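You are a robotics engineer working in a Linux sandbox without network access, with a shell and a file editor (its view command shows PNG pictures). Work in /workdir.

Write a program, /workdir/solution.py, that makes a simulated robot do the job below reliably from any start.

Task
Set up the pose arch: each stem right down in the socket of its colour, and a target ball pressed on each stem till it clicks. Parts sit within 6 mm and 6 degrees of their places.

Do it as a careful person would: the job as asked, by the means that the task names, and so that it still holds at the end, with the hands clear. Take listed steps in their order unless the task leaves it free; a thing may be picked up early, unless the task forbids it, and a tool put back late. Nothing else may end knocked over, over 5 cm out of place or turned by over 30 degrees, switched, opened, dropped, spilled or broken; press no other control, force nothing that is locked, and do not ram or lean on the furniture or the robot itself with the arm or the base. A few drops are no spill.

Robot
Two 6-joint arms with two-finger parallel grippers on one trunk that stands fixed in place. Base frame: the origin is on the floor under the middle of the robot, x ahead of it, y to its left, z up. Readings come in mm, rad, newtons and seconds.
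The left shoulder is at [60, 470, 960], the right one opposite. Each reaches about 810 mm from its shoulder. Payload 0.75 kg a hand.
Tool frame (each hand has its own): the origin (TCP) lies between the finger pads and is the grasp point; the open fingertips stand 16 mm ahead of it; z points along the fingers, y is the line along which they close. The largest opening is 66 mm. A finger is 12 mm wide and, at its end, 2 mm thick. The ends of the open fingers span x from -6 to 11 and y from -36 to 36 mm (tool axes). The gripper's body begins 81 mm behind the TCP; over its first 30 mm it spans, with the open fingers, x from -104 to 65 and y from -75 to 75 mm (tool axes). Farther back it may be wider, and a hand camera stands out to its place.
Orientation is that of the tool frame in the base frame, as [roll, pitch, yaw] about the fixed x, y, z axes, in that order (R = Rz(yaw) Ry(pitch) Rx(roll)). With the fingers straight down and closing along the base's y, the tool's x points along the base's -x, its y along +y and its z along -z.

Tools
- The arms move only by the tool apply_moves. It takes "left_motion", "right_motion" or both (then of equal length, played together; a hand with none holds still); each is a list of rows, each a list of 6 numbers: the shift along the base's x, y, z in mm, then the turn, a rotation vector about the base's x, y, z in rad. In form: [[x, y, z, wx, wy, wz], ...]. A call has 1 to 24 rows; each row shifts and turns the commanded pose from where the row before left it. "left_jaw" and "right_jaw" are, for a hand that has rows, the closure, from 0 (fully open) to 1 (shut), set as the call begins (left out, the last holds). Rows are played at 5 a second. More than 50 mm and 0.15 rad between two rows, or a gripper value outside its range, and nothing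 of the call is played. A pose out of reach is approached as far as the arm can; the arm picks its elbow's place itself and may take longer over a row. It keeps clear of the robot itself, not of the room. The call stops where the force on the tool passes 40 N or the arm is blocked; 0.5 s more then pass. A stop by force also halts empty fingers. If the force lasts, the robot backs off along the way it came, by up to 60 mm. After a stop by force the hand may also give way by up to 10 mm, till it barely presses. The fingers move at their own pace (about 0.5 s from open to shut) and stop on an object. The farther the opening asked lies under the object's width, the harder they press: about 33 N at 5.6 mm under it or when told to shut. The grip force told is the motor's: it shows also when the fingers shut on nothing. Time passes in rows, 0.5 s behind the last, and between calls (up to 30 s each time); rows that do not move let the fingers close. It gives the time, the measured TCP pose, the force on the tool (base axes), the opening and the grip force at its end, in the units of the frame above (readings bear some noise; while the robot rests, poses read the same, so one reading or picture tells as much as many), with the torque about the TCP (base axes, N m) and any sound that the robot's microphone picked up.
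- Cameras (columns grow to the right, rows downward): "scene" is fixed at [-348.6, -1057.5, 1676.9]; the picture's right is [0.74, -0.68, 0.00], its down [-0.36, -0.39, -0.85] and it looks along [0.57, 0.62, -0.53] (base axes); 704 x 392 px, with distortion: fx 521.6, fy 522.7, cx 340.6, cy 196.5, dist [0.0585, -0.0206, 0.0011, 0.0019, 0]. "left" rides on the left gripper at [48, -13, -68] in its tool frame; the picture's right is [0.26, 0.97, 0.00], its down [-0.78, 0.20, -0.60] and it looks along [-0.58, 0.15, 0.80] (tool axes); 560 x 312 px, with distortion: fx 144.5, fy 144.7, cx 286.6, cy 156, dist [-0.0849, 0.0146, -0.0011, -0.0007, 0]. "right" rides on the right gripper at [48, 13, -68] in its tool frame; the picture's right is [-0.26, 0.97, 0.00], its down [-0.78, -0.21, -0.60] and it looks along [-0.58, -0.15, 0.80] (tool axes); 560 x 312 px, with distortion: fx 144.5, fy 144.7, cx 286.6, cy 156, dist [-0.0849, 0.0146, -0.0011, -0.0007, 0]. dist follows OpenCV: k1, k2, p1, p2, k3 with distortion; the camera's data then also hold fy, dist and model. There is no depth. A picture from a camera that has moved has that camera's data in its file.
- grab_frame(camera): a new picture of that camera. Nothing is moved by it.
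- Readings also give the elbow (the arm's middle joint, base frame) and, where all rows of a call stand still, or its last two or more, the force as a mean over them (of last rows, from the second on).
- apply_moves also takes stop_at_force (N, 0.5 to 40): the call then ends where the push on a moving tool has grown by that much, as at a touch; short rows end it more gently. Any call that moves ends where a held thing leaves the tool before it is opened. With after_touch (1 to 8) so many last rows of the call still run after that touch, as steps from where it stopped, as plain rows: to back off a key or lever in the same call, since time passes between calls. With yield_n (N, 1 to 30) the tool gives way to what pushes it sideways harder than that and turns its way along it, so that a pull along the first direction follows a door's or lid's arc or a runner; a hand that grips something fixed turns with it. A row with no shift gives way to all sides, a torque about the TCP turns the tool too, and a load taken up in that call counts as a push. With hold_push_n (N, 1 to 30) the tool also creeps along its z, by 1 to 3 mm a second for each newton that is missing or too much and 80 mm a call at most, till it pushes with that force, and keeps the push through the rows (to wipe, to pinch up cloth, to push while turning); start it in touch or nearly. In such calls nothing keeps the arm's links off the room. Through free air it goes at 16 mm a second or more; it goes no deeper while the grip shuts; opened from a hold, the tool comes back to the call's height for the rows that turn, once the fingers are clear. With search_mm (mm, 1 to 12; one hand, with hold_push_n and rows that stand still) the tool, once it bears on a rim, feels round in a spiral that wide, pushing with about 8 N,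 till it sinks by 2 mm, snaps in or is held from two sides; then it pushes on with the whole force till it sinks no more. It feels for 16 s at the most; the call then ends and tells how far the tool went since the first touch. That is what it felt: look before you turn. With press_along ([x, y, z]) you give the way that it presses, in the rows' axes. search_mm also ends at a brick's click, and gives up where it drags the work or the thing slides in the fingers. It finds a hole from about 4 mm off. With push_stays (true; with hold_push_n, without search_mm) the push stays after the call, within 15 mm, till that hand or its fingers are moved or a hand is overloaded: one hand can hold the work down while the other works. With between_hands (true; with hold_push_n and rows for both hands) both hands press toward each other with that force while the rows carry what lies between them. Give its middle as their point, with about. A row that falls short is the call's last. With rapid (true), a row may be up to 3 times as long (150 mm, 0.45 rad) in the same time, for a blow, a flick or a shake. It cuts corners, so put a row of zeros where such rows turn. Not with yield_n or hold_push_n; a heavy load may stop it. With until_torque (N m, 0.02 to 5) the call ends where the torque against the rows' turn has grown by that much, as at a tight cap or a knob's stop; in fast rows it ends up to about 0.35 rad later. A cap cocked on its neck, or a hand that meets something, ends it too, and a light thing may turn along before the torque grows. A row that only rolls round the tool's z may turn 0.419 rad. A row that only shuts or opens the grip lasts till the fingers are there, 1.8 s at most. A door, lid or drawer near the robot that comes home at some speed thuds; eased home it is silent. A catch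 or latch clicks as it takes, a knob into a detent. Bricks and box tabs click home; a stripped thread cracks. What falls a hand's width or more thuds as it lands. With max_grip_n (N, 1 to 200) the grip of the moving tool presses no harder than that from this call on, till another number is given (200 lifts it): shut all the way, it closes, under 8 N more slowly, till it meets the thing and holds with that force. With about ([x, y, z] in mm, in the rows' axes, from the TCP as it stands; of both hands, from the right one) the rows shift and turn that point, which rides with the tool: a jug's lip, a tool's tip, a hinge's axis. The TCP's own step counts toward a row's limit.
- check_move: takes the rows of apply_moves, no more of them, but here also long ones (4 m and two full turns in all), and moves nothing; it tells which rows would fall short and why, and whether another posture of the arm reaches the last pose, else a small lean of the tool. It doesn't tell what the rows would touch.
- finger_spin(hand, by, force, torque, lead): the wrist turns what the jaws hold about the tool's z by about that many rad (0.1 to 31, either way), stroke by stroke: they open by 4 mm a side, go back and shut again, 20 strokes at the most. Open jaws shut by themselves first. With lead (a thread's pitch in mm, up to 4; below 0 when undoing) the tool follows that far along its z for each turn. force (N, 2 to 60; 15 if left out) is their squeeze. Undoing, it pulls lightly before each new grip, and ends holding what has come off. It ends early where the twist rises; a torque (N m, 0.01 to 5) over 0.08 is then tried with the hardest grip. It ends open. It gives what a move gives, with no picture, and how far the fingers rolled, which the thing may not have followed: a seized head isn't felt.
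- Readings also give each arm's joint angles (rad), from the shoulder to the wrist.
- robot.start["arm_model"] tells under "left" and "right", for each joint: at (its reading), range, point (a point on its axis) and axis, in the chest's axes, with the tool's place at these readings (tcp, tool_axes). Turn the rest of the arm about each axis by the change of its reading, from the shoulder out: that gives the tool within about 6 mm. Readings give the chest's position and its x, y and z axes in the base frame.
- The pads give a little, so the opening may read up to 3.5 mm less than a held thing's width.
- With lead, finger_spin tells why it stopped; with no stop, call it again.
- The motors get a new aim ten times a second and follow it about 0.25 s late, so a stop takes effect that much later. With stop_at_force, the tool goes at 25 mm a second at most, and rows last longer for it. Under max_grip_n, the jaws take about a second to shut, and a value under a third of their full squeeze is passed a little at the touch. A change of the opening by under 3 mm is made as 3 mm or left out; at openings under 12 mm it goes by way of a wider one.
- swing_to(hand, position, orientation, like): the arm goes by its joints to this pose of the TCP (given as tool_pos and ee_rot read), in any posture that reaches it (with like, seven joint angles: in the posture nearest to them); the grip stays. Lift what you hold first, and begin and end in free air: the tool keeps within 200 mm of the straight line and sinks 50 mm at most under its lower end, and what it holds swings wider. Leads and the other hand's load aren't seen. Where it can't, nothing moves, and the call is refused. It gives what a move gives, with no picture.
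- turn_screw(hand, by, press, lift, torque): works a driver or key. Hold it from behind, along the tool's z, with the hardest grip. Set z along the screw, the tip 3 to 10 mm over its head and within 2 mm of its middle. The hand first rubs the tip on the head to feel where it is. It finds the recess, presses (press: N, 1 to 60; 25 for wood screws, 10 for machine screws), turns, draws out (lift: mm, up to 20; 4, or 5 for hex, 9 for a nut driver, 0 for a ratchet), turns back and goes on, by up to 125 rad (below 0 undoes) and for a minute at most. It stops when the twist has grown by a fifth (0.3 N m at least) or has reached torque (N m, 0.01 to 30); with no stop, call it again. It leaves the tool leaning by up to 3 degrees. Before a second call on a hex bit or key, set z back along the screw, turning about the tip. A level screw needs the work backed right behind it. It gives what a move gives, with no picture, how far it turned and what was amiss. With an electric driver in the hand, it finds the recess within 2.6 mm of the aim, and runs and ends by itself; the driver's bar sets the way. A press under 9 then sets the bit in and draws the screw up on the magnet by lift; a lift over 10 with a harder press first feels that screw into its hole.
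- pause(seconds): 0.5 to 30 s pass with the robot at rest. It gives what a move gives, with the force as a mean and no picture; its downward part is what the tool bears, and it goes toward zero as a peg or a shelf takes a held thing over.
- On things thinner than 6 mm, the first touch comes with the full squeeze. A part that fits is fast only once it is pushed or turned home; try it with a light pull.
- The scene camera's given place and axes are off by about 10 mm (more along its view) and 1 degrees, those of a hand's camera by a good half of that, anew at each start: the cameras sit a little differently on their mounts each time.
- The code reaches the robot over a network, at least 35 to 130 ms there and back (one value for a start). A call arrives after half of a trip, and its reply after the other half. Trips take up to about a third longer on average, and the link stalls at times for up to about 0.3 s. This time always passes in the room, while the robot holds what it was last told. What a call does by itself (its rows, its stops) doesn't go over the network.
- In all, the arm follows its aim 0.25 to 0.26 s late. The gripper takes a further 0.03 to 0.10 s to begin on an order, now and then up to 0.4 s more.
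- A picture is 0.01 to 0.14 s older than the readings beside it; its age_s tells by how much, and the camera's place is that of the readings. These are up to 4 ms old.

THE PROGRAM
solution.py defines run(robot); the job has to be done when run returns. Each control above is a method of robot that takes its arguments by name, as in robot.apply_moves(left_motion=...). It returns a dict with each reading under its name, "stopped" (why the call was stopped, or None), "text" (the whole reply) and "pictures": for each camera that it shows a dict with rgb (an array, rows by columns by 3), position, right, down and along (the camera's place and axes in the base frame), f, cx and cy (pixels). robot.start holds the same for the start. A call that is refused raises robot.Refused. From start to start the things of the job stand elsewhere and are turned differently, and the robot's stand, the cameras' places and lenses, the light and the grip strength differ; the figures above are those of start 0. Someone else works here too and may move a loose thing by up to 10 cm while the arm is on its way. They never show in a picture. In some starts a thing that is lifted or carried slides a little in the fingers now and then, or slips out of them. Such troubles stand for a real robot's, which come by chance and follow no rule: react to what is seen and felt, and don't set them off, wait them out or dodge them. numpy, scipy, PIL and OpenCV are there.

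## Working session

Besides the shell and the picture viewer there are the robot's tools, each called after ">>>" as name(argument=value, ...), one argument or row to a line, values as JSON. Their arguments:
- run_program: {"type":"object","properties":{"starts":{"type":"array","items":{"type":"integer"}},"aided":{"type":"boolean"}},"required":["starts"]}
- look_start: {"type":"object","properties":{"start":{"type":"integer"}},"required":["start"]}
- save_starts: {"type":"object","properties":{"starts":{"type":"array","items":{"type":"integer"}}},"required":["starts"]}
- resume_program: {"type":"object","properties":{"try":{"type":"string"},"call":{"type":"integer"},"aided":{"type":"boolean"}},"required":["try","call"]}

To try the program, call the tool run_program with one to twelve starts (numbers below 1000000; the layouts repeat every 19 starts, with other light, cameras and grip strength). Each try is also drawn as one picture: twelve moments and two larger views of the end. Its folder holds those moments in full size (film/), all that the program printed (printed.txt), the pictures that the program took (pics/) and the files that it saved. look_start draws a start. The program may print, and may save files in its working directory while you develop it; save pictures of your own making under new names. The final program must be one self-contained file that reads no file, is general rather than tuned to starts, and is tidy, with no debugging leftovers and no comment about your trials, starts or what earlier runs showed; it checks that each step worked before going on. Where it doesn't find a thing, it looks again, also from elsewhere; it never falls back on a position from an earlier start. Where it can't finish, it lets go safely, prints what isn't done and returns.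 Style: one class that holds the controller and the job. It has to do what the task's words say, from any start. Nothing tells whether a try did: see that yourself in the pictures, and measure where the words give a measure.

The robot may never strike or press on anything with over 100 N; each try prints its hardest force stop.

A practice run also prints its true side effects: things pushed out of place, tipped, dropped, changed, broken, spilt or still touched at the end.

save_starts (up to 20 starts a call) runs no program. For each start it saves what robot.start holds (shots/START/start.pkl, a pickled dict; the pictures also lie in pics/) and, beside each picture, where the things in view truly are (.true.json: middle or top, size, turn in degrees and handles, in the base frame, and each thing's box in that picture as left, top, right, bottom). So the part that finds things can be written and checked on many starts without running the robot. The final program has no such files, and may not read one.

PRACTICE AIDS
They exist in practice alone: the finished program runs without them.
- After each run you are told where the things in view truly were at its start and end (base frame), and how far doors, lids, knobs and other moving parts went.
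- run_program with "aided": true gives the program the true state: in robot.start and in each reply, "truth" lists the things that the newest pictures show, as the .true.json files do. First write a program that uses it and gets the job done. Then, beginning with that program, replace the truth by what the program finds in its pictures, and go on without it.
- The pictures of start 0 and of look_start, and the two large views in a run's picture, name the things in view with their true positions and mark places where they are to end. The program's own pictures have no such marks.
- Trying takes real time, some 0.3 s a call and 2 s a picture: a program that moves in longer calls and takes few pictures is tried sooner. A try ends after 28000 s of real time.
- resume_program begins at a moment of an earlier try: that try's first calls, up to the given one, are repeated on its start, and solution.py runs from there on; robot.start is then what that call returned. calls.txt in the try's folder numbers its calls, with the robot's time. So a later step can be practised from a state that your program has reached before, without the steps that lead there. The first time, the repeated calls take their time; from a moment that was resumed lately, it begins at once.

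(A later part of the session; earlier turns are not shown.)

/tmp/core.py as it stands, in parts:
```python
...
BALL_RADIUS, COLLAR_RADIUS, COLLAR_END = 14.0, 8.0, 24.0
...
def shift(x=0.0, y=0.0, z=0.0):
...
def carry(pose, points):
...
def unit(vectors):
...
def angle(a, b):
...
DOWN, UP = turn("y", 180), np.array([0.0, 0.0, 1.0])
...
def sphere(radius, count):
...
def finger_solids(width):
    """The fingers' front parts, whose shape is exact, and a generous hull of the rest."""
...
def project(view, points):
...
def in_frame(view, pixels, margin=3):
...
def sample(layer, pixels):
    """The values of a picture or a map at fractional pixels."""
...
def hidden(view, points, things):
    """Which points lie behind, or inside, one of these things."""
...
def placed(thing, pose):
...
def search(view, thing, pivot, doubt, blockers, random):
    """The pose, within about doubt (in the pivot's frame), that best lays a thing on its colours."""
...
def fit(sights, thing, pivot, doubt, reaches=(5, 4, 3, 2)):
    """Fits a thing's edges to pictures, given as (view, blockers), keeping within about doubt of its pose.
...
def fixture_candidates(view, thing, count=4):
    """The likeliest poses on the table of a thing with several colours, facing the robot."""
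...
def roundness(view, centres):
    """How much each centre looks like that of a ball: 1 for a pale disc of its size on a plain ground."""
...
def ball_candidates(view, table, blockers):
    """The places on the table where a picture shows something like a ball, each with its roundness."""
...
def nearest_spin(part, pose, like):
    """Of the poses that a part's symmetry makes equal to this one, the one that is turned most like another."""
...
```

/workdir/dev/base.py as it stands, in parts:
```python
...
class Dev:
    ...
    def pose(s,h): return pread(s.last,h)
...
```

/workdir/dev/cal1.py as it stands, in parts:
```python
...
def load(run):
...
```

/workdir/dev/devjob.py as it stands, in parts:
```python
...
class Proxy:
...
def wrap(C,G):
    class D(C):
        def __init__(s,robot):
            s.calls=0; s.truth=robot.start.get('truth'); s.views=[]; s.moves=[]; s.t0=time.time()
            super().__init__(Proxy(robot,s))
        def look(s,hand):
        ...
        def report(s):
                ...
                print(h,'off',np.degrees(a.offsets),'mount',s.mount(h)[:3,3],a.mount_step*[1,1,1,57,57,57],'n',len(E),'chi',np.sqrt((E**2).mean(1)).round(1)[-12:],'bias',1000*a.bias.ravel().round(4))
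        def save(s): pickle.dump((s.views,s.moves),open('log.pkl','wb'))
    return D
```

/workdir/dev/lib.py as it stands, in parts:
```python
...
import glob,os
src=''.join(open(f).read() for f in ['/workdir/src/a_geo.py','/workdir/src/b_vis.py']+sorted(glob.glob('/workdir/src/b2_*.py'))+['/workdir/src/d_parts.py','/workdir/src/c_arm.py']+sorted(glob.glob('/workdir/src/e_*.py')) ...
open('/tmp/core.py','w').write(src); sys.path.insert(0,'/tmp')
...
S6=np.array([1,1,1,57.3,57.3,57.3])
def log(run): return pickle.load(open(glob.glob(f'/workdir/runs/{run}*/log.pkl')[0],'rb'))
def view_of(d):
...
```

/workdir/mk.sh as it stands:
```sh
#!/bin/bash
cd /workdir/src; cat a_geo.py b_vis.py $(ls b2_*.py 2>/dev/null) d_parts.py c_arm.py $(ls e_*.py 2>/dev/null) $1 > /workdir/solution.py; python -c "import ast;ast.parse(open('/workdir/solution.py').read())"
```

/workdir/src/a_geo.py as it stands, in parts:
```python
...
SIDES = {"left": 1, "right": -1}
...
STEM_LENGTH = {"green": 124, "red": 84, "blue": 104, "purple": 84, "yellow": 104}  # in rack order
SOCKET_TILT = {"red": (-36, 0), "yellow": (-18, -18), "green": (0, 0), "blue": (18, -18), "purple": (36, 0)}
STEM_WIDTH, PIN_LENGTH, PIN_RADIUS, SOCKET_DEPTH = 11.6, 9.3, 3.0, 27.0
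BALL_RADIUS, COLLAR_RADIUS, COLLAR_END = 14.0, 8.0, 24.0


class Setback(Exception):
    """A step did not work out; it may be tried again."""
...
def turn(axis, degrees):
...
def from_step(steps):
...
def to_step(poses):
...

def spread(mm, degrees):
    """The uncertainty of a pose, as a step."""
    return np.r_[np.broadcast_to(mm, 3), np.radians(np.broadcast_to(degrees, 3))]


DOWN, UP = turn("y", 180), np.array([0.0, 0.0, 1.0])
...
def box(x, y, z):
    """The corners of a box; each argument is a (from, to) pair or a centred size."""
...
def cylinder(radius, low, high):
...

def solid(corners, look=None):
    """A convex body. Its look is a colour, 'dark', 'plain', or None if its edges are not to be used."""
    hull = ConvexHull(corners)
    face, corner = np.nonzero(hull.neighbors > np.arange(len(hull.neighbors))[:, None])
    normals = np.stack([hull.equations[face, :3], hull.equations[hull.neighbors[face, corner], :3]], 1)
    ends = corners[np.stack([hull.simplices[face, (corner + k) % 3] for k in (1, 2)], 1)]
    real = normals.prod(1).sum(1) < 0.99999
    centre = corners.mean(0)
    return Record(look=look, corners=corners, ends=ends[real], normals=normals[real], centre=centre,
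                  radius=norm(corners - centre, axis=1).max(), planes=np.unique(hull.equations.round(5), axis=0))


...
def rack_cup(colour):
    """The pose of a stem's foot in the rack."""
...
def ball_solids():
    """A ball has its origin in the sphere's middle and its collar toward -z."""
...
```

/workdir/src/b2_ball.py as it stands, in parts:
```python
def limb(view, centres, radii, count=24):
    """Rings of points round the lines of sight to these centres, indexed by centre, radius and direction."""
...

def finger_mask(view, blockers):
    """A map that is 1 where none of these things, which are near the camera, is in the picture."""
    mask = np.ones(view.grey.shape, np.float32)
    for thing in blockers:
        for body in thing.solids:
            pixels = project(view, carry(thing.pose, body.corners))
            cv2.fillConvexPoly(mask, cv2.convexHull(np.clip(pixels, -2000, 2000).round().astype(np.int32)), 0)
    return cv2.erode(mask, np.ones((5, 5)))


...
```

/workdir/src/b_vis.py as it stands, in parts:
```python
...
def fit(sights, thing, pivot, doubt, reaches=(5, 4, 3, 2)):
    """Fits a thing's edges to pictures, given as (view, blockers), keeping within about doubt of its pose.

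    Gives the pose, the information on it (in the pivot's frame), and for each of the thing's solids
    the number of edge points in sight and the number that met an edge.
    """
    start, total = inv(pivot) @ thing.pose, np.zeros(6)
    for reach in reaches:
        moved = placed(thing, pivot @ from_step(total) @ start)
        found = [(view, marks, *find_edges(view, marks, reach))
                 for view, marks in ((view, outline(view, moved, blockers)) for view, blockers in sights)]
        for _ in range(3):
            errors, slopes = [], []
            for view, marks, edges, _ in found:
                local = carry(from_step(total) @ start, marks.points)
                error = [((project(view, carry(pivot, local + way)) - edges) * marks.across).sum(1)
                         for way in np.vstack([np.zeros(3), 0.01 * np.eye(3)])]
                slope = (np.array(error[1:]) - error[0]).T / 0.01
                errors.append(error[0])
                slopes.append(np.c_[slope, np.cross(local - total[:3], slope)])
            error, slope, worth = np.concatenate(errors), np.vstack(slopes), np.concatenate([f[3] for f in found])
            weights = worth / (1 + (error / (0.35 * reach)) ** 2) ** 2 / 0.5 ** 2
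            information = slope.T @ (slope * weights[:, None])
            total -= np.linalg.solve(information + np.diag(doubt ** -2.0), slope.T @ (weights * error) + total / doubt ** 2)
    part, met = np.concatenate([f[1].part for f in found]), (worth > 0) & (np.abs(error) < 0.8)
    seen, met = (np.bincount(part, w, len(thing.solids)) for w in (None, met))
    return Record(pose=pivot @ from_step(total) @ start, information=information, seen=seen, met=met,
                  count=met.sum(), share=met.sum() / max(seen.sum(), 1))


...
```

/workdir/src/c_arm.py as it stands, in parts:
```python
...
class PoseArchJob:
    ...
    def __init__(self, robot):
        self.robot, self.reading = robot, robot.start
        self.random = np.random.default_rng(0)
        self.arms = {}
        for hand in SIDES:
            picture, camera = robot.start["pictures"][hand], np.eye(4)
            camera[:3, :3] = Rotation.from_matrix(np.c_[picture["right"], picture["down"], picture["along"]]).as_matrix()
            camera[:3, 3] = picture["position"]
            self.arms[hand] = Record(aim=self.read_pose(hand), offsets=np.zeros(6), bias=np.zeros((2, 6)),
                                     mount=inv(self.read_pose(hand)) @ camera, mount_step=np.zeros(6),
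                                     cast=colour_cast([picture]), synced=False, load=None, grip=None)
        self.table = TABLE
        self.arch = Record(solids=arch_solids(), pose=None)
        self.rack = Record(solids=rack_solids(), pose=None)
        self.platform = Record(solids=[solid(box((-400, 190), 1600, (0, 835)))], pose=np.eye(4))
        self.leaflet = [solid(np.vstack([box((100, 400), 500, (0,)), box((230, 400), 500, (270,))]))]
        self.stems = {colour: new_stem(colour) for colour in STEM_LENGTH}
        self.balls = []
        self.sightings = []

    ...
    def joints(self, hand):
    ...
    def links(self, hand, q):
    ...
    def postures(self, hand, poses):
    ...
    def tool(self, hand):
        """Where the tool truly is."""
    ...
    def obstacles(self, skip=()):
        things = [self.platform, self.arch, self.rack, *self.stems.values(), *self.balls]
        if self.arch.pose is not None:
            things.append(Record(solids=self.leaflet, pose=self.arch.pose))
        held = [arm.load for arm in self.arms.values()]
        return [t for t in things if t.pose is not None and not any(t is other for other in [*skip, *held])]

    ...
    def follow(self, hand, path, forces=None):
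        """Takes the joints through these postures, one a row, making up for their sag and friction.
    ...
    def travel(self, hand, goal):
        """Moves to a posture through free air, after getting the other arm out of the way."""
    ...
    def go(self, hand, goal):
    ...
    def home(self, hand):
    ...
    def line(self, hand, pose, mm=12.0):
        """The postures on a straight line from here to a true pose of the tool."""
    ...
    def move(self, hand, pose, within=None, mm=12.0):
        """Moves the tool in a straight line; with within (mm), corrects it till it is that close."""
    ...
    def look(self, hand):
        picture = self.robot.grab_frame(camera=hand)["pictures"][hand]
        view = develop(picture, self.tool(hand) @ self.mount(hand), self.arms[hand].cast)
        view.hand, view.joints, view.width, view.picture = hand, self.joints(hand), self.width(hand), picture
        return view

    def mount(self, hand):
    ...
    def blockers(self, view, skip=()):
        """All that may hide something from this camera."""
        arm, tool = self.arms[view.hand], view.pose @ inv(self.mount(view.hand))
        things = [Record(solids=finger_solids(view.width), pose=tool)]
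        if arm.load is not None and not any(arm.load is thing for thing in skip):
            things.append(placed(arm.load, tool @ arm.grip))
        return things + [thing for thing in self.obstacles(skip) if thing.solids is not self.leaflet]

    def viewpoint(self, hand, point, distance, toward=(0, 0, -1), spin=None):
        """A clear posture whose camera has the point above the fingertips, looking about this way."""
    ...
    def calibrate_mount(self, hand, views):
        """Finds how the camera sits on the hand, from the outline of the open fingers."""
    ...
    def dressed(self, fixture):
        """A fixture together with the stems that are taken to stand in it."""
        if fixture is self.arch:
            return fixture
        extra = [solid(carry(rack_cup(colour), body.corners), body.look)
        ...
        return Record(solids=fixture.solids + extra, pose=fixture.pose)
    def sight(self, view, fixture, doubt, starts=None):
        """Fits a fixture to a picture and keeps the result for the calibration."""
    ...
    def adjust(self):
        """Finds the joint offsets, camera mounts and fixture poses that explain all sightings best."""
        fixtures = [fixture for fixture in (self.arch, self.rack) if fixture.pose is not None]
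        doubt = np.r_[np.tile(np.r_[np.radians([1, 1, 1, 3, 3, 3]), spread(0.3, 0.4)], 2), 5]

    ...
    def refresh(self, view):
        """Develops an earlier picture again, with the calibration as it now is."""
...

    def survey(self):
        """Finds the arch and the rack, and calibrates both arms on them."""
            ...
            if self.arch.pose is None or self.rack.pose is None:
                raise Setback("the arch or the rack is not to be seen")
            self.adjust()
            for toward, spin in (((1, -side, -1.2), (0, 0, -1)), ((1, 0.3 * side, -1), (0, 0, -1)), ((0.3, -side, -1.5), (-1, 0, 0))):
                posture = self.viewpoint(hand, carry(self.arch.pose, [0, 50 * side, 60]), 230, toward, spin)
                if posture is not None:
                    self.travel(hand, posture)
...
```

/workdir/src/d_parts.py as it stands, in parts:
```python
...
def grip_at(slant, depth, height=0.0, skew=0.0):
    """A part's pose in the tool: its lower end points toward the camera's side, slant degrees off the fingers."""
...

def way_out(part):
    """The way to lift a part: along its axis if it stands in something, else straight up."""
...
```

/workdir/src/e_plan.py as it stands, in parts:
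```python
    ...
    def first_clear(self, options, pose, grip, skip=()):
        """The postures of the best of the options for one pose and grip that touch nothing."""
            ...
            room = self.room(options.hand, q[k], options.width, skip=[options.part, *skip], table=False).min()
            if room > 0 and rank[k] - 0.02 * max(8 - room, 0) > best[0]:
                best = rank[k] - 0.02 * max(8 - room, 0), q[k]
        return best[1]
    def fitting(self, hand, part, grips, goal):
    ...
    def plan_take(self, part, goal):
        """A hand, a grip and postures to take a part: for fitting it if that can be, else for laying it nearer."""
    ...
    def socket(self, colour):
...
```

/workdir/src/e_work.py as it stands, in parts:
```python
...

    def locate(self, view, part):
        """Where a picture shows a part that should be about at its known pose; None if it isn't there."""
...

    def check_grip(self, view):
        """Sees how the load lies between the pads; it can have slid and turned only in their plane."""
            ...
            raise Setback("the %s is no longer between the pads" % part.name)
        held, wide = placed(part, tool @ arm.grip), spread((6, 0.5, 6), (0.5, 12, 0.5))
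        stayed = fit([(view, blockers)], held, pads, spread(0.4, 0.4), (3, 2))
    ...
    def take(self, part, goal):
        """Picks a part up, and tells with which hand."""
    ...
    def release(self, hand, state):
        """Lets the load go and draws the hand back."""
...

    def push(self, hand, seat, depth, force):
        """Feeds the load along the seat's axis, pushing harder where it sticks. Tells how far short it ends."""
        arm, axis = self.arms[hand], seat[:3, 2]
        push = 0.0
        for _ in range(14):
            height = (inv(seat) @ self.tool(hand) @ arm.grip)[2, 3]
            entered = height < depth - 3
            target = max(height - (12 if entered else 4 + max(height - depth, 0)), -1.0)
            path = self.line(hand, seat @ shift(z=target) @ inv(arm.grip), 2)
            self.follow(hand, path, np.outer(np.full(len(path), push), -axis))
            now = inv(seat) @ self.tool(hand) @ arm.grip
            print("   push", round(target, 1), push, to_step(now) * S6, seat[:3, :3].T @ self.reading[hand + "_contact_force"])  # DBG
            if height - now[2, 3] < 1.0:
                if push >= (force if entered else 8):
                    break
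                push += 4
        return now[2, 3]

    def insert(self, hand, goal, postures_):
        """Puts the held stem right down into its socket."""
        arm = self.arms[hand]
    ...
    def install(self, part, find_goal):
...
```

View /workdir/v/a.png

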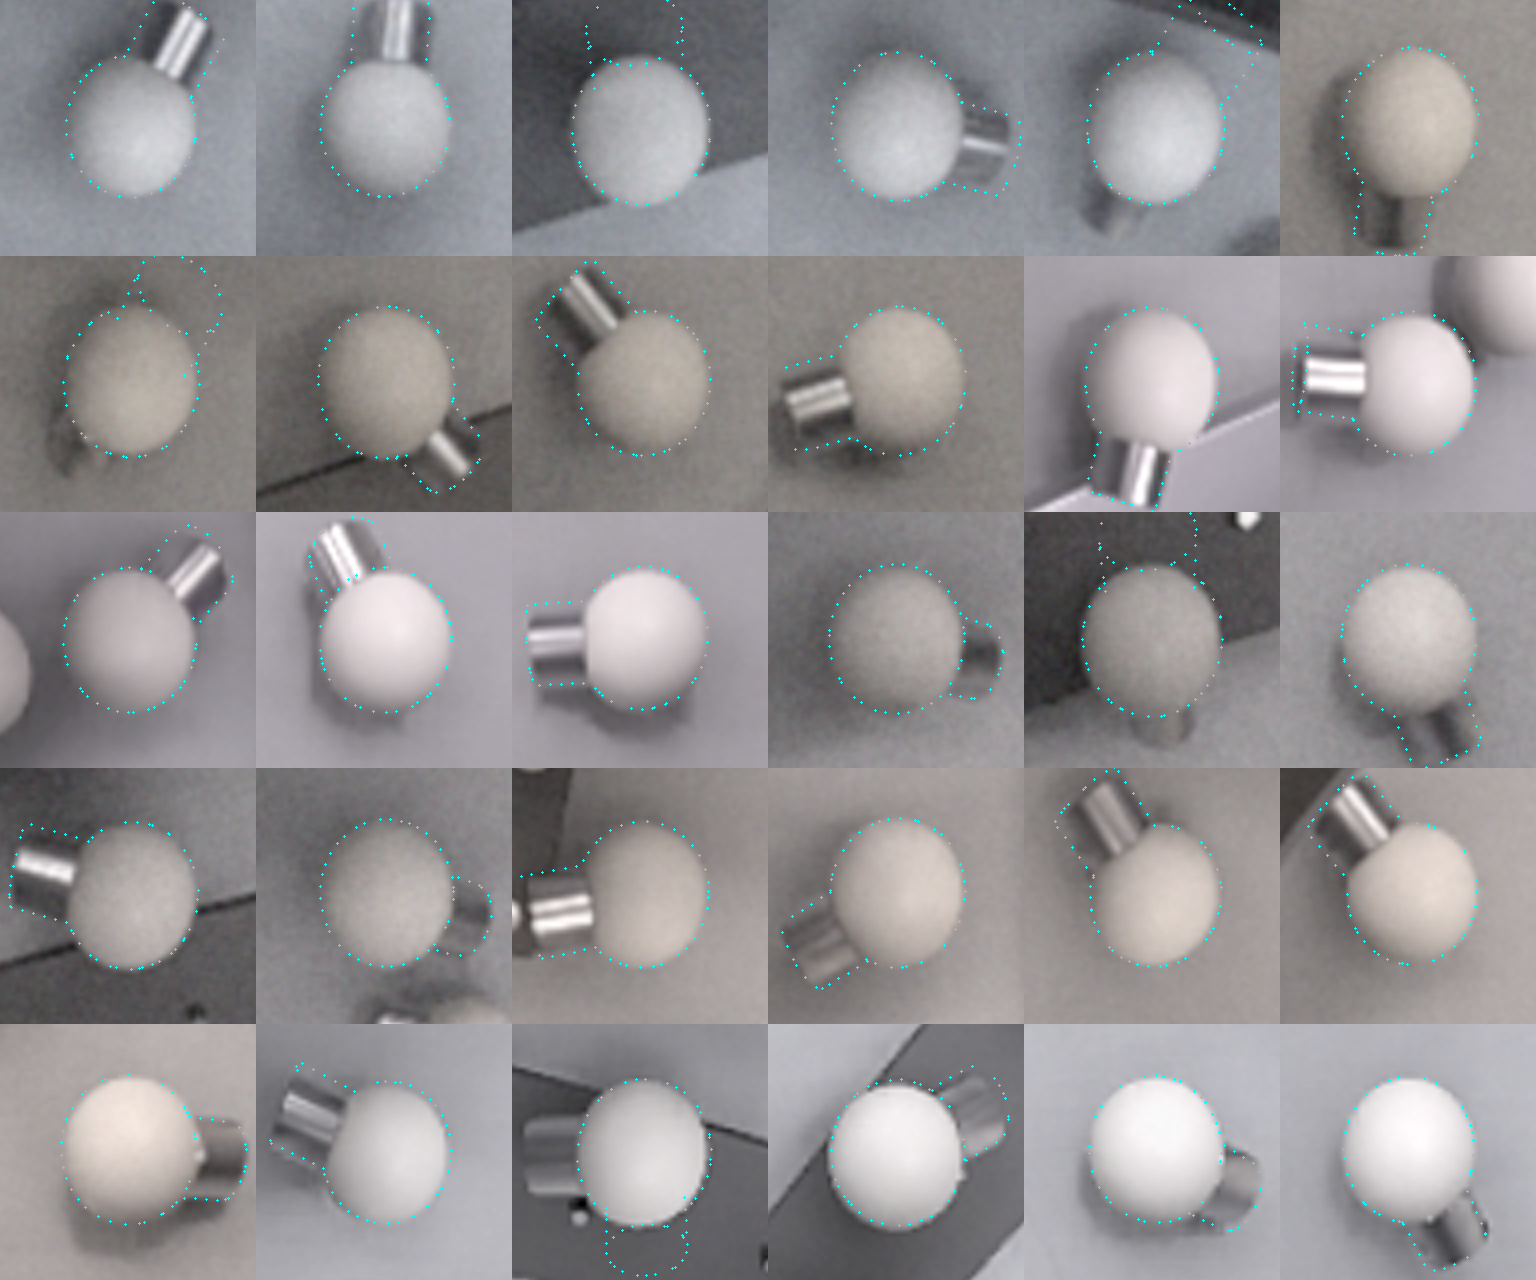

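```bash
cd /workdir; python - <<'E'
s=open('src/b2_ball.py').read()
s=s[:s.index('def finger_mask')]
s+='''def locate_sphere(views, centre, doubt, random):
    """The centre, within about doubt (mm along the base's axes), that best lays a ball on the pale discs."""
    mean, width = centre, np.array(doubt, float)
    for _ in range(9):
        centres = mean + width * random.normal(size=(150, 3))
        merit = -0.01 * (((centres - centre) / doubt) ** 2).sum(1)
        for view in views:
            pixel = norm(centre - view.pose[:3, 3]) / view.focal[0]
            pixels = project(view, limb(view, centres, BALL_RADIUS + 1.3 * np.array([-pixel, pixel]), 48))
            pale = sample(view.colours["pale"], pixels)
            merit += ((pale[:, 0] - pale[:, 1]) * in_frame(view, pixels[:, 1], 0)).mean(1)
        best = centres[np.argsort(-merit)[:15]]
        mean, width = best[:8].mean(0), 0.3 * width + best.std(0)
    return mean


def collar_evidence(view, centre, ways):
    """How much a picture shows a collar that points each of these ways from a ball's centre.

    The shiny collar is striped along its axis, and the stripes end where it does.
    """
    eye = view.pose[:3, 3] - centre
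    facing = unit(eye - (ways @ eye)[:, None] * ways)
    across, along = np.linspace(-10, 10, 21), np.arange(13, COLLAR_END + 4.1)
    section = (across[:, None] * np.cross(ways, facing)[:, None]
               + np.sqrt(np.maximum(COLLAR_RADIUS ** 2 - across ** 2, 0))[:, None] * facing[:, None])
    points = section[:, :, None] + along[:, None] * ways[:, None, None]
    pixels = project(view, centre + points)
    off_limb = norm(np.cross(unit(points - eye), eye), axis=-1) - BALL_RADIUS
    in_front = (off_limb < -1.5) & (points @ eye > 0)
    free = ((off_limb > 1.5) | in_front) & in_frame(view, pixels) & (sample(view.unmasked, pixels) > 0.5)
    grey = np.sqrt(np.maximum(sample(cv2.GaussianBlur(view.grey, (0, 0), 0.6), pixels), 0.01))
    stripes = np.diff(grey, axis=1) * free[:, 1:] * free[:, :-1]
    side, beyond = (np.abs(stripes[..., part].sum(2)).sum(1) for part in (along < COLLAR_END, along > COLLAR_END + 1))
    steps = np.abs(grey[..., 2:] - grey[..., :-2]) * free[..., 2:] * free[..., :-2]
    end = steps[:, np.abs(across) < COLLAR_RADIUS][..., along[1:-1] == COLLAR_END].sum((1, 2))
    cost = (free * (4 + 20 * in_front * sample(view.colours["pale"], pixels))).mean((1, 2))
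    return (side - beyond) * norm(np.cross(ways, unit(eye)), axis=1) + 2 * end - cost


def mask_out(view, things):
    """A map that is 1 where none of these things, which are close to the camera, is in the picture."""
    mask = np.ones(view.grey.shape, np.float32)
    for thing in things:
        for body in thing.solids:
            pixels = project(view, carry(thing.pose, body.corners))
            cv2.fillConvexPoly(mask, cv2.convexHull(np.clip(pixels, -2000, 2000).round().astype(np.int32)), 0)
    return cv2.erode(mask, np.ones((5, 5)))


def likeliest(ways, evidence):
    """The mean of the ways round the best one."""
    near = angle(ways, ways[np.argmax(evidence)]) < 20
    return unit((near * np.exp(evidence - evidence.max())) @ ways)
'''
open('src/b2_ball.py','w').write(s)
E
cat > /tmp/b5.py <<'E'
exec(open('/workdir/dev/lib.py').read())
LAY=pickle.load(open('/workdir/dev/layouts.pkl','rb'))
ims=[]; rng=np.random.default_rng(0)
ways=sphere(1,1500)
for s in (5,8,10,18,14,7):
    V,M=log('011_start%d'%s); (X,Y),B=LAY[s]; W=V[-1]['arch']@inv(shift(X+140,Y-20,740)); C=carry(W,list(B))
    for i,(c,(yaw,tilt)) in enumerate(zip(C,B.values())):
        vs=[view_of(d) for d in V[16+2*i:18+2*i]]
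        for v in vs: v.unmasked=mask_out(v,[Record(solids=finger_solids(66),pose=v.tool)])
        p=locate_sphere(vs,c,(5,5,6),rng)
        low=p[2]+24*ways[:,2]-8*np.sqrt(1-ways[:,2]**2)-V[-1]['table']
        ok=ways[(low>-4)&(low<14)]
        E=[collar_evidence(v,locate_sphere([v],p,(1,1,1),rng),ok) for v in vs]; e=sum(E); a=likeliest(ok,e)
        other=e[angle(ok,a)>30].max()
        print(s,i,'err',p+5*a-c,'z',round(p[2]-V[-1]['table'],1),'yaw',yaw,round((np.degrees(np.arctan2(a[1],a[0]))-yaw+180)%360-180),'tilt',tilt,round(float(angle(a,-UP))),'ev',np.array([x[e.argmax()] for x in E]),round(other,1))
E
python /tmp/b5.py
```

```text
5 0 err [-0.03 -0.49 -1.36] z 13.2 yaw 162.0 0 tilt 75 72 ev [17.13  9.78] 5.7
5 1 err [0.18 1.02 1.31] z 15.7 yaw 123.0 0 tilt 75 74 ev [8.81 9.74] 6.3
5 2 err [ 1.01 -0.37  1.82] z 31.6 yaw 90.0 -125 tilt 0 16 ev [0. 0.] -0.5
5 3 err [ 0.82 -0.59  0.42] z 15.6 yaw 88.0 -1 tilt 75 65 ev [ 4.66 11.05] 8.9
5 4 err [ 1.32 -0.42  2.66] z 16.3 yaw 94.0 -106 tilt 75 71 ev [2.24 2.12] 1.9
8 0 err [0.07 1.26 2.87] z 17.5 yaw -44.0 -2 tilt 75 71 ev [4.63 2.81] 2.9
8 1 err [0.16 0.55 2.45] z 16.9 yaw -15.0 -4 tilt 75 74 ev [1.26 1.86] -0.7
8 2 err [0.66 1.8  3.  ] z 17.5 yaw 121.0 -87 tilt 91 84 ev [13.12 18.65] 9.5
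8 3 err [0.59 1.31 3.21] z 17.4 yaw 175.0 1 tilt 75 76 ev [16.33  9.36] 13.0
8 4 err [0.19 1.25 2.27] z 16.9 yaw -43.0 -107 tilt 75 71 ev [14.43 14.28] 9.7
10 0 err [-1.05  1.21  0.53] z 14.8 yaw -130.0 93 tilt 102 99 ev [19.38 17.91] 21.2
10 1 err [-1.63  1.31  1.32] z 14.7 yaw -85.0 -56 tilt 75 74 ev [14.45 17.37] 10.3
10 2 err [-1.23  1.43  1.56] z 15.1 yaw 51.0 60 tilt 75 72 ev [ 9.18 12.83] 5.3
10 3 err [-1.45  0.95 -1.02] z 14.1 yaw 124.0 -3 tilt 75 65 ev [10.09  8.73] 6.7
10 4 err [-1.74  0.46 -0.75] z 13.3 yaw 164.0 3 tilt 75 78 ev [11.81 13.8 ] 7.2
18 0 err [-0.36  0.54  1.11] z 15.8 yaw 59.0 -2 tilt 75 70 ev [2.58 9.44] 4.8
18 1 err [-3.14 -3.96  3.38] z 22.2 yaw 5.0 -72 tilt 63 81 ev [ 0.54 -0.52] 0.0
18 2 err [-0.59 -0.16  0.37] z 14.8 yaw -40.0 -5 tilt 75 73 ev [5.15 0.96] 2.2
18 3 err [-0.25  0.54  2.11] z 17.0 yaw 37.0 -149 tilt 75 68 ev [17.83  9.35] 16.6
18 4 err [0.7  1.26 1.15] z 16.0 yaw 139.0 -87 tilt 75 69 ev [ 3.04 10.27] 4.9
14 0 err [-1.22 -0.16  2.03] z 15.9 yaw 80.0 -151 tilt 91 91 ev [13.71  2.5 ] 12.4
14 1 err [-0.04  0.61 -0.3 ] z 14.2 yaw -76.0 3 tilt 75 73 ev [3.57 6.02] 0.5
14 2 err [0.47 0.71 1.78] z 16.7 yaw -130.0 3 tilt 75 68 ev [ 7.79 18.14] 15.6
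14 3 err [0.49 0.45 1.04] z 15.5 yaw 173.0 1 tilt 75 73 ev [17.65  9.59] 5.8
14 4 err [0.64 0.39 0.92] z 15.4 yaw -9.0 -4 tilt 75 73 ev [9.01 2.02] 8.4
7 0 err [ 0.46  1.41 -0.29] z 14.5 yaw -129.0 2 tilt 75 68 ev [ 8.07 15.85] 11.3
7 1 err [-0.26  1.04  0.97] z 20.9 yaw -69.0 2 tilt 75 79 ev [9.74 1.64] 3.3
7 2 err [-0.09  0.6  -0.11] z 20.4 yaw 68.0 -2 tilt 75 73 ev [ 3.31 17.29] 5.5
7 3 err [ 0.25  0.31 -1.44] z 12.8 yaw 1.0 -2 tilt 75 75 ev [3.52 0.32] 0.1
7 4 err [ 1.36  0.13 -2.34] z 12.0 yaw -41.0 1 tilt 75 74 ev [9.6  2.97] 3.9
```

```bash
cd /workdir; python - <<'E'
s=open('src/a_geo.py').read()
s=s.replace("STEM_WIDTH, PIN_LENGTH, PIN_RADIUS, SOCKET_DEPTH = 11.6, 9.3, 3.0, 27.0","STEM_WIDTH, PIN_LENGTH, PIN_RADIUS, SOCKET_DEPTH = 11.6, 9.3, 3.0, 28.5")
s=s.replace('''BALL_RADIUS, COLLAR_RADIUS, COLLAR_END = 14.0, 8.0, 24.0
''','''BALL_RADIUS, COLLAR_RADIUS, COLLAR_END = 14.0, 8.0, 24.0
PLATE_TOP = np.array([(-24, -132, 6), (24, -132, 6), (24, 132, 6), (-24, 132, 6)], float)  # of the balls' peg plate
LEAFLET_FACE = np.array([(0, -210, 0), (135, -210, 265), (135, 210, 265), (0, 210, 0)], float)
''')
s=s.replace('''def spread(mm, degrees):''','''def pointing(place, axis):
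    """A pose at a place whose z goes along an axis."""
    pose = from_step(np.r_[place, unit(np.cross(UP, axis) + (1e-9, 0, 0)) * np.radians(angle(UP, axis))])
    return pose


def spread(mm, degrees):''').replace('''    pose = from_step(np.r_[place, unit(np.cross(UP, axis) + (1e-9, 0, 0)) * np.radians(angle(UP, axis))])
    return pose
''','''    return from_step(np.r_[place, unit(np.cross(UP, axis) + (1e-9, 0, 0)) * np.radians(angle(UP, axis))])
''')
open('src/a_geo.py','w').write(s)

s=open('src/b_vis.py').read()
s=s.replace('''    part, met = np.concatenate([f[1].part for f in found]), (worth > 0) & (np.abs(error) < 0.8)
    seen, met = (np.bincount(part, w, len(thing.solids)) for w in (None, met))
''','''    part = np.concatenate([f[1].part for f in found])
    telling = np.concatenate([f[1].rim | (f[1].looks == "plain") for f in found])
    seen, met = (np.bincount(part, telling * w, len(thing.solids)) for w in (1, (worth > 0) & (np.abs(error) < 0.8)))
''')
s+='''

def best_placement(views, poses, corners, layer):
    """Of these poses, the one that best lays a flat shape on the high values of a map, and how well."""
    following = np.roll(corners, 1, 0)
    border = np.linspace(corners, following, 12)[1:-1]
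    inward, merit = unit(corners.mean(0) - (corners + following) / 2), 0
    for view, margin in product(views, (4, 10)):
        pixels = project(view, carry(poses, np.array([border + margin * inward, border - margin * inward]).reshape(-1, 3)))
        free = (in_frame(view, pixels) & (sample(view.unmasked, pixels) > 0.5)).reshape(len(poses), 2, -1).all(1)
        inner, outer = sample(layer(view), pixels).reshape(len(poses), 2, -1).swapaxes(0, 1)
        merit += ((inner - outer) * free).mean(1) / 2
    return poses[np.argmax(merit)], merit.max()
'''
open('src/b_vis.py','w').write(s)

s=open('src/d_parts.py').read()
s=s.replace('''def way_out(part):''','''def new_ball(centre):
    ways = [(slant, skew) for slant in (50, 62, 75, 88, 100) for skew in (0, -15, 15)]
    quality = [0.3 - 0.003 * abs(slant - 70) - 0.008 * abs(skew) for slant, skew in ways]
    # These grips only serve to lay a ball where it can be taken better.
    makeshift = [(slant, skew) for slant in (-100, -75, -50, 20, 125) for skew in (0, -15, 15)]
    makeshift += [(slant, skew) for slant in (-75, 75) for skew in (-32, 32)]
    return Record(name="ball", colour=None, solids=ball_solids(), pose=shift(*centre), state="glimpsed", evidence=0.0,
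                  hull=np.vstack([sphere(BALL_RADIUS, 40), cylinder(COLLAR_RADIUS, -COLLAR_END, -16)[::3]]),
                  spins=turn("z", np.arange(0, 360, 15)), thickness=2 * BALL_RADIUS, opening=44.0,
                  grips=np.array([grip_at(slant, 9, 0, skew) for slant, skew in ways + makeshift]),
                  quality=np.r_[quality, np.zeros(len(makeshift))], lying=shift(z=BALL_RADIUS) @ turn("y", -BALL_TILT))


def way_out(part):''')
open('src/d_parts.py','w').write(s)
s=open('src/a_geo.py').read()
s=s.replace("BALL_RADIUS, COLLAR_RADIUS, COLLAR_END = 14.0, 8.0, 24.0\n","BALL_RADIUS, COLLAR_RADIUS, COLLAR_END = 14.0, 8.0, 24.0\nBALL_TILT = 75.0  # degrees off upright, when it lies on sphere and collar\n")
open('src/a_geo.py','w').write(s)

s=open('src/c_arm.py').read()
s=s.replace('''        self.leaflet = [solid(np.vstack([box((100, 400), 500, (0,)), box((230, 400), 500, (270,))]))]
''','''        self.plate = Record(solids=[solid(np.vstack([PLATE_TOP, PLATE_TOP * (1, 1, 0)]), "plain")], pose=None)
        self.leaflet = Record(solids=[solid(np.vstack([box((-10, 210), 440, (0,)), box((130, 210), 440, (275,))]))], pose=None)
''')
s=s.replace('''        things = [self.platform, self.arch, self.rack, *self.stems.values(), *self.balls]
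        if self.arch.pose is not None:
            things.append(Record(solids=self.leaflet, pose=self.arch.pose))
''','''        things = [self.platform, self.arch, self.rack, self.plate, self.leaflet, *self.stems.values(), *self.balls]
''')
s=s.replace('''        return things + [thing for thing in self.obstacles(skip) if thing.solids is not self.leaflet]''','''        return things + self.obstacles(skip)''')
s=s.replace('''        view.hand, view.joints, view.width, view.picture = hand, self.joints(hand), self.width(hand), picture
''','''        view.hand, view.joints, view.width, view.picture = hand, self.joints(hand), self.width(hand), picture
        view.unmasked = mask_out(view, [Record(solids=finger_solids(view.width), pose=self.tool(hand))])
''')
s=s.replace('''        if fixture is self.arch:
            return fixture''','''        if fixture is not self.rack:
            return fixture''')
s=s.replace("for fixture in (self.arch, self.rack) if fixture.pose is not None]\n        doubt","for fixture in (self.arch, self.rack, self.plate) if fixture.pose is not None]\n        doubt")
s=s.replace('''                raise Setback("the arch or the rack is not to be seen")
            self.adjust()
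''','''                raise Setback("the arch or the rack is not to be seen")
            self.adjust()
            if self.leaflet.pose is None:
                self.find_leaflet([self.refresh(view) for view in views])
''')
s=s.replace('''    def survey(self):''','''    def find_leaflet(self, views):
        poses = np.array([self.arch.pose @ shift(x, y) @ turn("z", yaw) for x in range(70, 240, 10)
                          for y in range(-200, 201, 15) for yaw in range(-30, 31, 5)])
        self.leaflet.pose, merit = best_placement(views, poses, LEAFLET_FACE, lambda view: view.colours["pale"])
        print("leaflet", to_step(inv(self.arch.pose) @ self.leaflet.pose) * S6, merit)  # DBG

    def find_plate(self, view):
        poses = np.array([self.arch.pose @ shift(x, y) @ turn("z", yaw) for x in range(-200, -79, 5)
                          for y in range(-360, -199, 5) for yaw in (-8, -4, 0, 4, 8)])
        pose, merit = best_placement([view], poses, PLATE_TOP, lambda view: -view.grey)
        found = self.sight(view, self.plate, spread(4, 1.5), [pose]) if merit > 0.15 else None
        print("plate", to_step(inv(self.arch.pose) @ pose) * S6, merit, found and (found.count, found.share, to_step(inv(self.arch.pose) @ found.pose) * S6))  # DBG

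    def survey(self):''')
open('src/c_arm.py','w').write(s)
E
cat > /tmp/b6.py <<'E'
exec(open('/workdir/dev/lib.py').read())
for s in (5,8,10,18,14,7):
    V,M=log('011_start%d'%s); A=V[-1]['arch']
    vs=[view_of(d) for d in V[:16]]
    for v,d in zip(vs,V):
        e=V[5] if d['hand']=='left' else V[15]
        v.tool=links(d['hand'],d['joints']+e['offsets']).tool; v.pose=v.tool@e['mount']
        v.unmasked=mask_out(v,[Record(solids=finger_solids(66),pose=v.tool)])
    poses = np.array([A @ shift(x, y) @ turn("z", yaw) for x in range(70, 240, 10) for y in range(-200, 201, 15) for yaw in range(-30, 31, 5)])
    for sub in (vs[:3],vs[6:9],vs[:12]):
        t=time.time(); p,m=best_placement(sub,poses,LEAFLET_FACE,lambda v:v.colours['pale']); print(s,'leaflet',(to_step(inv(A)@p@shift(96.5))*S6)[[0,1,5]],round(m,2),round(time.time()-t,2))
    poses = np.array([A @ shift(x, y) @ turn("z", yaw) for x in range(-200, -79, 5) for y in range(-360, -199, 5) for yaw in (-8, -4, 0, 4, 8)])
    out=[]
    for v in vs[6:16]:
        p,m=best_placement([v],poses,PLATE_TOP,lambda v:-v.grey); out.append((*(to_step(inv(A)@p)*S6)[[0,1,5]].round().astype(int).tolist(),round(float(m),2)))
    print(out)
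E
python /tmp/b6.py
```

```text
5 leaflet [245.03 -48.24  10.  ] 0.99 0.32
5 leaflet [255.03 -33.24  10.  ] 0.88 0.25
5 leaflet [245.03 -48.24  10.  ] 4.06 1.0
[(-140, -285, 0, 0.27), (-130, -275, 4, 0.1), (-80, -200, 0, 0.06), (-80, -210, -8, 0.0), (-80, -245, -8, 0.0), (-90, -205, -4, 0.1), (-140, -285, 0, 0.43), (-140, -280, 0, 0.42), (-130, -280, 0, 0.12), (-115, -290, 0, 0.01)]
8 leaflet [ 185.03 -141.76  -10.  ] 0.78 0.26
8 leaflet [ 186.5 -140.    -0. ] 1.09 0.26
8 leaflet [ 186.5 -140.    -0. ] 3.43 1.08
[(-140, -280, 0, 0.55), (-140, -280, 0, 0.35), (-145, -275, -4, 0.13), (-80, -275, -8, 0.0), (-80, -295, -8, 0.03), (-80, -300, -8, 0.1), (-140, -285, 0, 0.45), (-140, -280, 0, 0.43), (-135, -285, 0, 0.13), (-80, -295, 0, 0.06)]
10 leaflet [196.5  85.    0. ] 0.86 0.25
10 leaflet [206.13  93.41   5.  ] 0.8 0.25
10 leaflet [206.5  85.    0. ] 3.43 0.98
[(-140, -280, 0, 0.51), (-140, -280, 0, 0.38), (-130, -275, 4, 0.13), (-200, -360, -8, 0.0), (-200, -360, -8, 0.0), (-80, -305, -8, 0.11), (-140, -280, 0, 0.46), (-140, -280, 0, 0.46), (-135, -285, 0, 0.15), (-80, -220, 8, 0.01)]
18 leaflet [266.13 -71.59   5.  ] 1.02 0.3
18 leaflet [275.03 -78.24  10.  ] 1.21 0.28
18 leaflet [266.13 -71.59   5.  ] 4.67 1.06
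[(-140, -285, 0, 0.38), (-145, -340, -8, 0.16), (-80, -200, 0, 0.06), (-80, -260, -8, 0.0), (-80, -200, -8, 0.0), (-80, -305, -8, 0.11), (-140, -285, 0, 0.45), (-140, -280, 0, 0.44), (-135, -285, 0, 0.14), (-125, -285, 8, 0.03)]
14 leaflet [196.13 -41.59   5.  ] 1.0 0.25
14 leaflet [195.03 -33.24  10.  ] 0.91 0.28
14 leaflet [196.13 -41.59   5.  ] 4.13 0.95
[(-140, -280, 0, 0.43), (-140, -280, 0, 0.39), (-140, -270, 0, 0.19), (-80, -200, -4, 0.0), (-80, -335, -8, 0.06), (-80, -300, -8, 0.09), (-140, -280, 0, 0.47), (-140, -285, 0, 0.37), (-135, -285, 0, 0.15), (-80, -335, -8, 0.03)]
7 leaflet [233.21 -59.98 -15.  ] 0.95 0.25
7 leaflet [235.03 -81.76 -10.  ] 0.98 0.24
7 leaflet [235.03 -81.76 -10.  ] 3.69 0.96
[(-140, -280, 0, 0.46), (-130, -275, 0, 0.04), (-95, -200, -8, 0.02), (-80, -300, -8, 0.0), (-200, -360, -8, 0.0), (-80, -300, -8, 0.07), (-140, -280, 0, 0.44), (-140, -280, 0, 0.4), (-135, -285, 0, 0.16), (-125, -285, 8, 0.03)]
```

```bash
cd /workdir; python - <<'E'
s=open('src/c_arm.py').read()
s=s.replace("for yaw in range(-30, 31, 5)])\n        self.leaflet","for yaw in range(-28, 29, 4)])\n        self.leaflet")
s=s.replace("if merit > 0.15 else None","if merit > 0.22 else None")
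old=s[s.index("    def survey(self):"):]
new='''    def survey(self):
        """Finds what stands on the table, and calibrates both arms on the things that are screwed down."""
        for hand in SIDES:
            self.go(hand, self.home(hand))
        views = []
        for hand, side in SIDES.items():
            for x, y, z, tilt, yaw in ((330, 330, 1020, 15, 15), (360, 170, 1030, 25, -25), (360, 20, 1020, 15, -55)):
                self.travel(hand, postures(hand, shift(x, side * y, z) @ turn("z", side * yaw) @ turn("y", -tilt) @ DOWN)[0])
                views.append(self.look(hand))
            self.calibrate_mount(hand, views[-3:])
            for view, fixture in product(views[-3:], (self.arch, self.rack)):
                self.sight(self.refresh(view), fixture, spread(8, 2.5), fixture_candidates(view, self.dressed(fixture)))
            if self.arch.pose is None or self.rack.pose is None:
                raise Setback("the arch or the rack is not to be seen")
            self.adjust()
            if self.leaflet.pose is None:
                self.find_leaflet([self.refresh(view) for view in views])
            for toward, spin in (((1, -side, -1.2), (0, 0, -1)), ((1, 0.3 * side, -1), (0, 0, -1)), ((0.3, -side, -1.5), (-1, 0, 0))):
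                posture = self.viewpoint(hand, carry(self.arch.pose, [0, 50 * side, 60]), 230, toward, spin)
                if posture is not None:
                    self.travel(hand, posture)
                    views.append(self.look(hand))
                    for fixture in (self.arch, self.rack):
                        self.sight(views[-1], fixture, spread(4, 1.5))
                    self.adjust()
        self.find_leaflet([self.refresh(view) for view in views])
        for view in self.sweep(carry(self.arch.pose, [-100, -250, 0]), 5):
            self.find_plate(view)
            self.adjust()
            self.notice_balls(self.refresh(view))
'''
s=s.replace(old,new)
open('src/c_arm.py','w').write(s)
E
cat > src/e_find.py <<'E'

    # --- finding loose parts

    def sweep(self, near, count):
        """Yields so many pictures of the table, from one place after another, beginning near a point."""
        points = [carry(self.arch.pose, (x, y, BALL_RADIUS)) for x in (-190, -20) for y in range(-420, 451, 145)]
        points.sort(key=lambda point: norm(point - near))
        places = [(point, toward) for toward in ((0, 0, -1), (0.7, 0, -1)) for point in points]
        for point, toward in places[:count]:
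            hand = "left" if point[1] > self.arch.pose[1, 3] + 30 else "right"
            posture = self.viewpoint(hand, point, 250, toward)
            if posture is not None:
                self.travel(hand, posture)
                yield self.look(hand)

    def notice_balls(self, view):
        """Notes the balls in a picture that aren't known yet."""
        eye = view.pose[:3, 3]
        for place, merit in ball_candidates(view, self.table, self.blockers(view, self.balls)):
            known = [norm(np.cross(ball.pose[:3, 3] - eye, unit(place - eye))) for ball in self.balls]
            if merit > 0.72 and min(known, default=np.inf) > BALL_RADIUS and angle(eye - place, UP) < 55:
                self.balls.append(new_ball(place))
                print("  noticed", place, merit)  # DBG

    def turn_ball(self, ball, view, centre):
        """Adds what a picture shows of a lying ball's collar to what is known of it."""
        ball.evidence = ball.evidence + collar_evidence(view, centre, WAYS)
        lowest = centre[2] - self.table + COLLAR_END * WAYS[:, 2] - COLLAR_RADIUS * norm(WAYS[:, :2], axis=1)
        tilt = angle(WAYS, -UP)
        resting = np.exp(-0.5 * ((tilt - BALL_TILT) / 4) ** 2) + (centre[2] > self.table + 21) * np.exp(-0.5 * (tilt / 4) ** 2)
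        return pointing(centre, -likeliest(WAYS, ball.evidence + 4 * resting - np.abs(lowest - np.clip(lowest, -3, 12))))

    def examine(self, ball):
        """Looks at a ball from three sides to see just how it lies; forgets it if it isn't there."""
        centre, views = ball.pose[:3, 3], []
        hand = "left" if centre[1] > self.arch.pose[1, 3] + 30 else "right"
        for toward in ((0.45, 0.5, -1), (0.45, -0.5, -1), (-0.45, 0, -1)):
            posture = self.viewpoint(hand, centre, 140, toward)
            if posture is not None:
                self.travel(hand, posture)
                views.append(self.look(hand))
                centre = locate_sphere(views, centre, (5, 5, 6), self.random)
        views = [view for view in views if roundness(view, centre[None])[0] > 0.55]
        if len(views) < 2:
            self.balls = [other for other in self.balls if other is not ball]
            raise Setback("a ball isn't where it was")
        ball.evidence, ball.state = 0.0, "loose"
        for view in views:
            ball.pose = pointing(centre, self.turn_ball(ball, view, locate_sphere([view], centre, (1, 1, 1), self.random))[:3, 2])
        print("  examined", carry(inv(self.arch.pose), centre), "tilt", angle(ball.pose[:3, 2], UP).round(), "yaw", np.degrees(np.arctan2(-ball.pose[1, 2], -ball.pose[0, 2])).round(), len(views), ball.evidence.max().round(1))  # DBG

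    def locate(self, view, part):
        """Where a picture shows a part that should be about at its known pose; None if it isn't there."""
        if part.colour is None:
            centre = locate_sphere([view], part.pose[:3, 3], (3, 3, 1.5), self.random)
            return self.turn_ball(part, view, centre) if roundness(view, centre[None])[0] > 0.55 else None
        if part.state == "racked":
            found = self.sight(view, self.rack, spread(2.5, 0.8))
            pose = part.pose if found is None else found.pose @ rack_cup(part.colour)
            points = carry(pose, part.hull.reshape(-1, 4, 3).mean(1)[2:-1])
            pixels = project(view, points)
            in_sight = in_frame(view, pixels) & ~hidden(view, points, self.blockers(view, [part]))
            painted = sample(view.colours[part.colour], pixels[in_sight]) > 0.5
            return pose if 2 * painted.sum() >= in_sight.sum() else None
        doubt = spread((6, 6, 2), (1, 1, 8))
        blockers, pivot = self.blockers(view, [part]), shift(*carry(part.pose, part.hull.mean(0)))
        found = fit([(view, blockers)], placed(part, search(view, part, pivot, doubt, blockers, self.random)), pivot, doubt)
        return found.pose if found.share > 0.55 and found.count > 15 else None
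E
python - <<'E'
s=open('/workdir/src/e_work.py').read()
a=s.index("    def locate(self"); b=s.index("    def check_grip")
s=s[:a]+s[b:]
s=s.replace('''        held, wide = placed''','''        if part.colour is None:  # DBG
            return True  # DBG
        held, wide = placed''')
a=s.index("    def push(self"); b=s.index("    def insert(self")
s=s[:a]+'''    def push(self, hand, seat, depth, force):
        """Feeds the load along the seat's axis, pushing harder where it sticks. Tells how far short it ends."""
        arm, axis, push = self.arms[hand], seat[:3, 2], 0.0
        height = (inv(seat) @ self.tool(hand) @ arm.grip)[2, 3]
        for _ in range(18):
            entered = height < depth - 3
            step = np.clip(height, 2.5, 12) if entered else 4 + max(height - depth, 0)
            path = self.line(hand, seat @ shift(z=height - step) @ inv(arm.grip), 2)
            self.follow(hand, path, np.outer(np.full(len(path), push), -axis))
            before, height = height, (inv(seat) @ self.tool(hand) @ arm.grip)[2, 3]
            print("   push", round(before - step, 1), push, to_step(inv(seat) @ self.tool(hand) @ arm.grip) * S6, seat[:3, :3].T @ self.reading[hand + "_contact_force"])  # DBG
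            if "click" in self.reading["text"]:
                break
            if before - height < 1.0:
                if push >= (force if entered else 8):
                    break
                push += 4
        return height

'''+s[b:]
open('/workdir/src/e_work.py','w').write(s)
s=open('/workdir/src/e_plan.py').read()
s=s.replace("rank[k] - 0.02 * max(8 - room, 0) > best[0]:\n                best = rank[k] - 0.02 * max(8 - room, 0), q[k]","rank[k] - 0.015 * max(14 - room, 0) > best[0]:\n                best = rank[k] - 0.015 * max(14 - room, 0), q[k]")
s+='''
    def pin(self, colour):
        stem = self.stems[colour]
        return Record(name=colour + " pin", pose=stem.pose @ shift(z=STEM_LENGTH[colour] - PIN_LENGTH + COLLAR_END),
                      depth=PIN_LENGTH, skip=[])
'''
open('/workdir/src/e_plan.py','w').write(s)
s=open('/workdir/src/a_geo.py').read()
s=s.replace('''def solid(corners''','''WAYS = sphere(1, 1500)


def solid(corners''')
open('/workdir/src/a_geo.py','w').write(s)
E
cat > src/z_t5.py <<'E'

import sys,pickle,time; sys.path.insert(0,'/workdir/dev')
from devjob import wrap
S6=np.array([1,1,1,57.3,57.3,57.3])
def run(robot):
    J=wrap(PoseArchJob,globals())(robot)
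    try:
        J.survey(); J.report()
        J.install(J.stems['green'],lambda:J.socket('green'))
        for b in list(J.balls): J.examine(b)
        goal=J.pin('green')
        for b in J.balls:
            hand,grip,P=J.plan_take(b,goal)
            if J.first_clear(J.fitting(hand,b,grip[None],goal),0,0) is not None: break
        hand=J.take(b,goal); arm=J.arms[hand]
        P=J.first_clear(J.fitting(hand,b,arm.grip[None],goal),0,0)
        J.travel(hand,P[3]); J.look(hand)
        seat=nearest_spin(b,goal.pose,J.tool(hand)@arm.grip)
        J.move(hand,seat@shift(z=goal.depth+14)@inv(arm.grip)); J.look(hand)
        J.move(hand,seat@shift(z=goal.depth+4)@inv(arm.grip),within=1.0); J.look(hand)
        J.dump('pre',hand=hand,seat=seat)
        J.push(hand,seat,goal.depth,28); print(J.reading['text'],list(J.reading)); J.look(hand)
        J.release(hand,'fitted'); J.look(hand)
        J.report()
    finally: J.save()
E
cat >> dev/devjob.py <<'E'
E
python - <<'E'
s=open('/workdir/dev/devjob.py').read()
s=s.replace("        def save(s):","""        def dump(s,name,**extra):
            print('DUMP',name,'at call',s.calls)
            pickle.dump(({k:v for k,v in vars(s).items() if k not in ('robot','views','moves','t0')},extra),open(name+'.pkl','wb'))
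        def load(s,path):
            d,extra=pickle.load(open(path,'rb')); r=s.reading; vars(s).update(d); s.reading=r; return extra
        def save(s):""")
s=s.replace("            s.calls=0; s.truth","            s.calls=0; s.truth").replace("            super().__init__(Proxy(robot,s))","            if resume: s.robot=Proxy(robot,s); s.reading=robot.start\n            else: super().__init__(Proxy(robot,s))").replace("def __init__(s,robot):\n            s.calls","def __init__(s,robot,resume=False):\n            s.calls")
open('/workdir/dev/devjob.py','w').write(s)
E
./mk.sh z_t5.py
```

```text
(no output)
```

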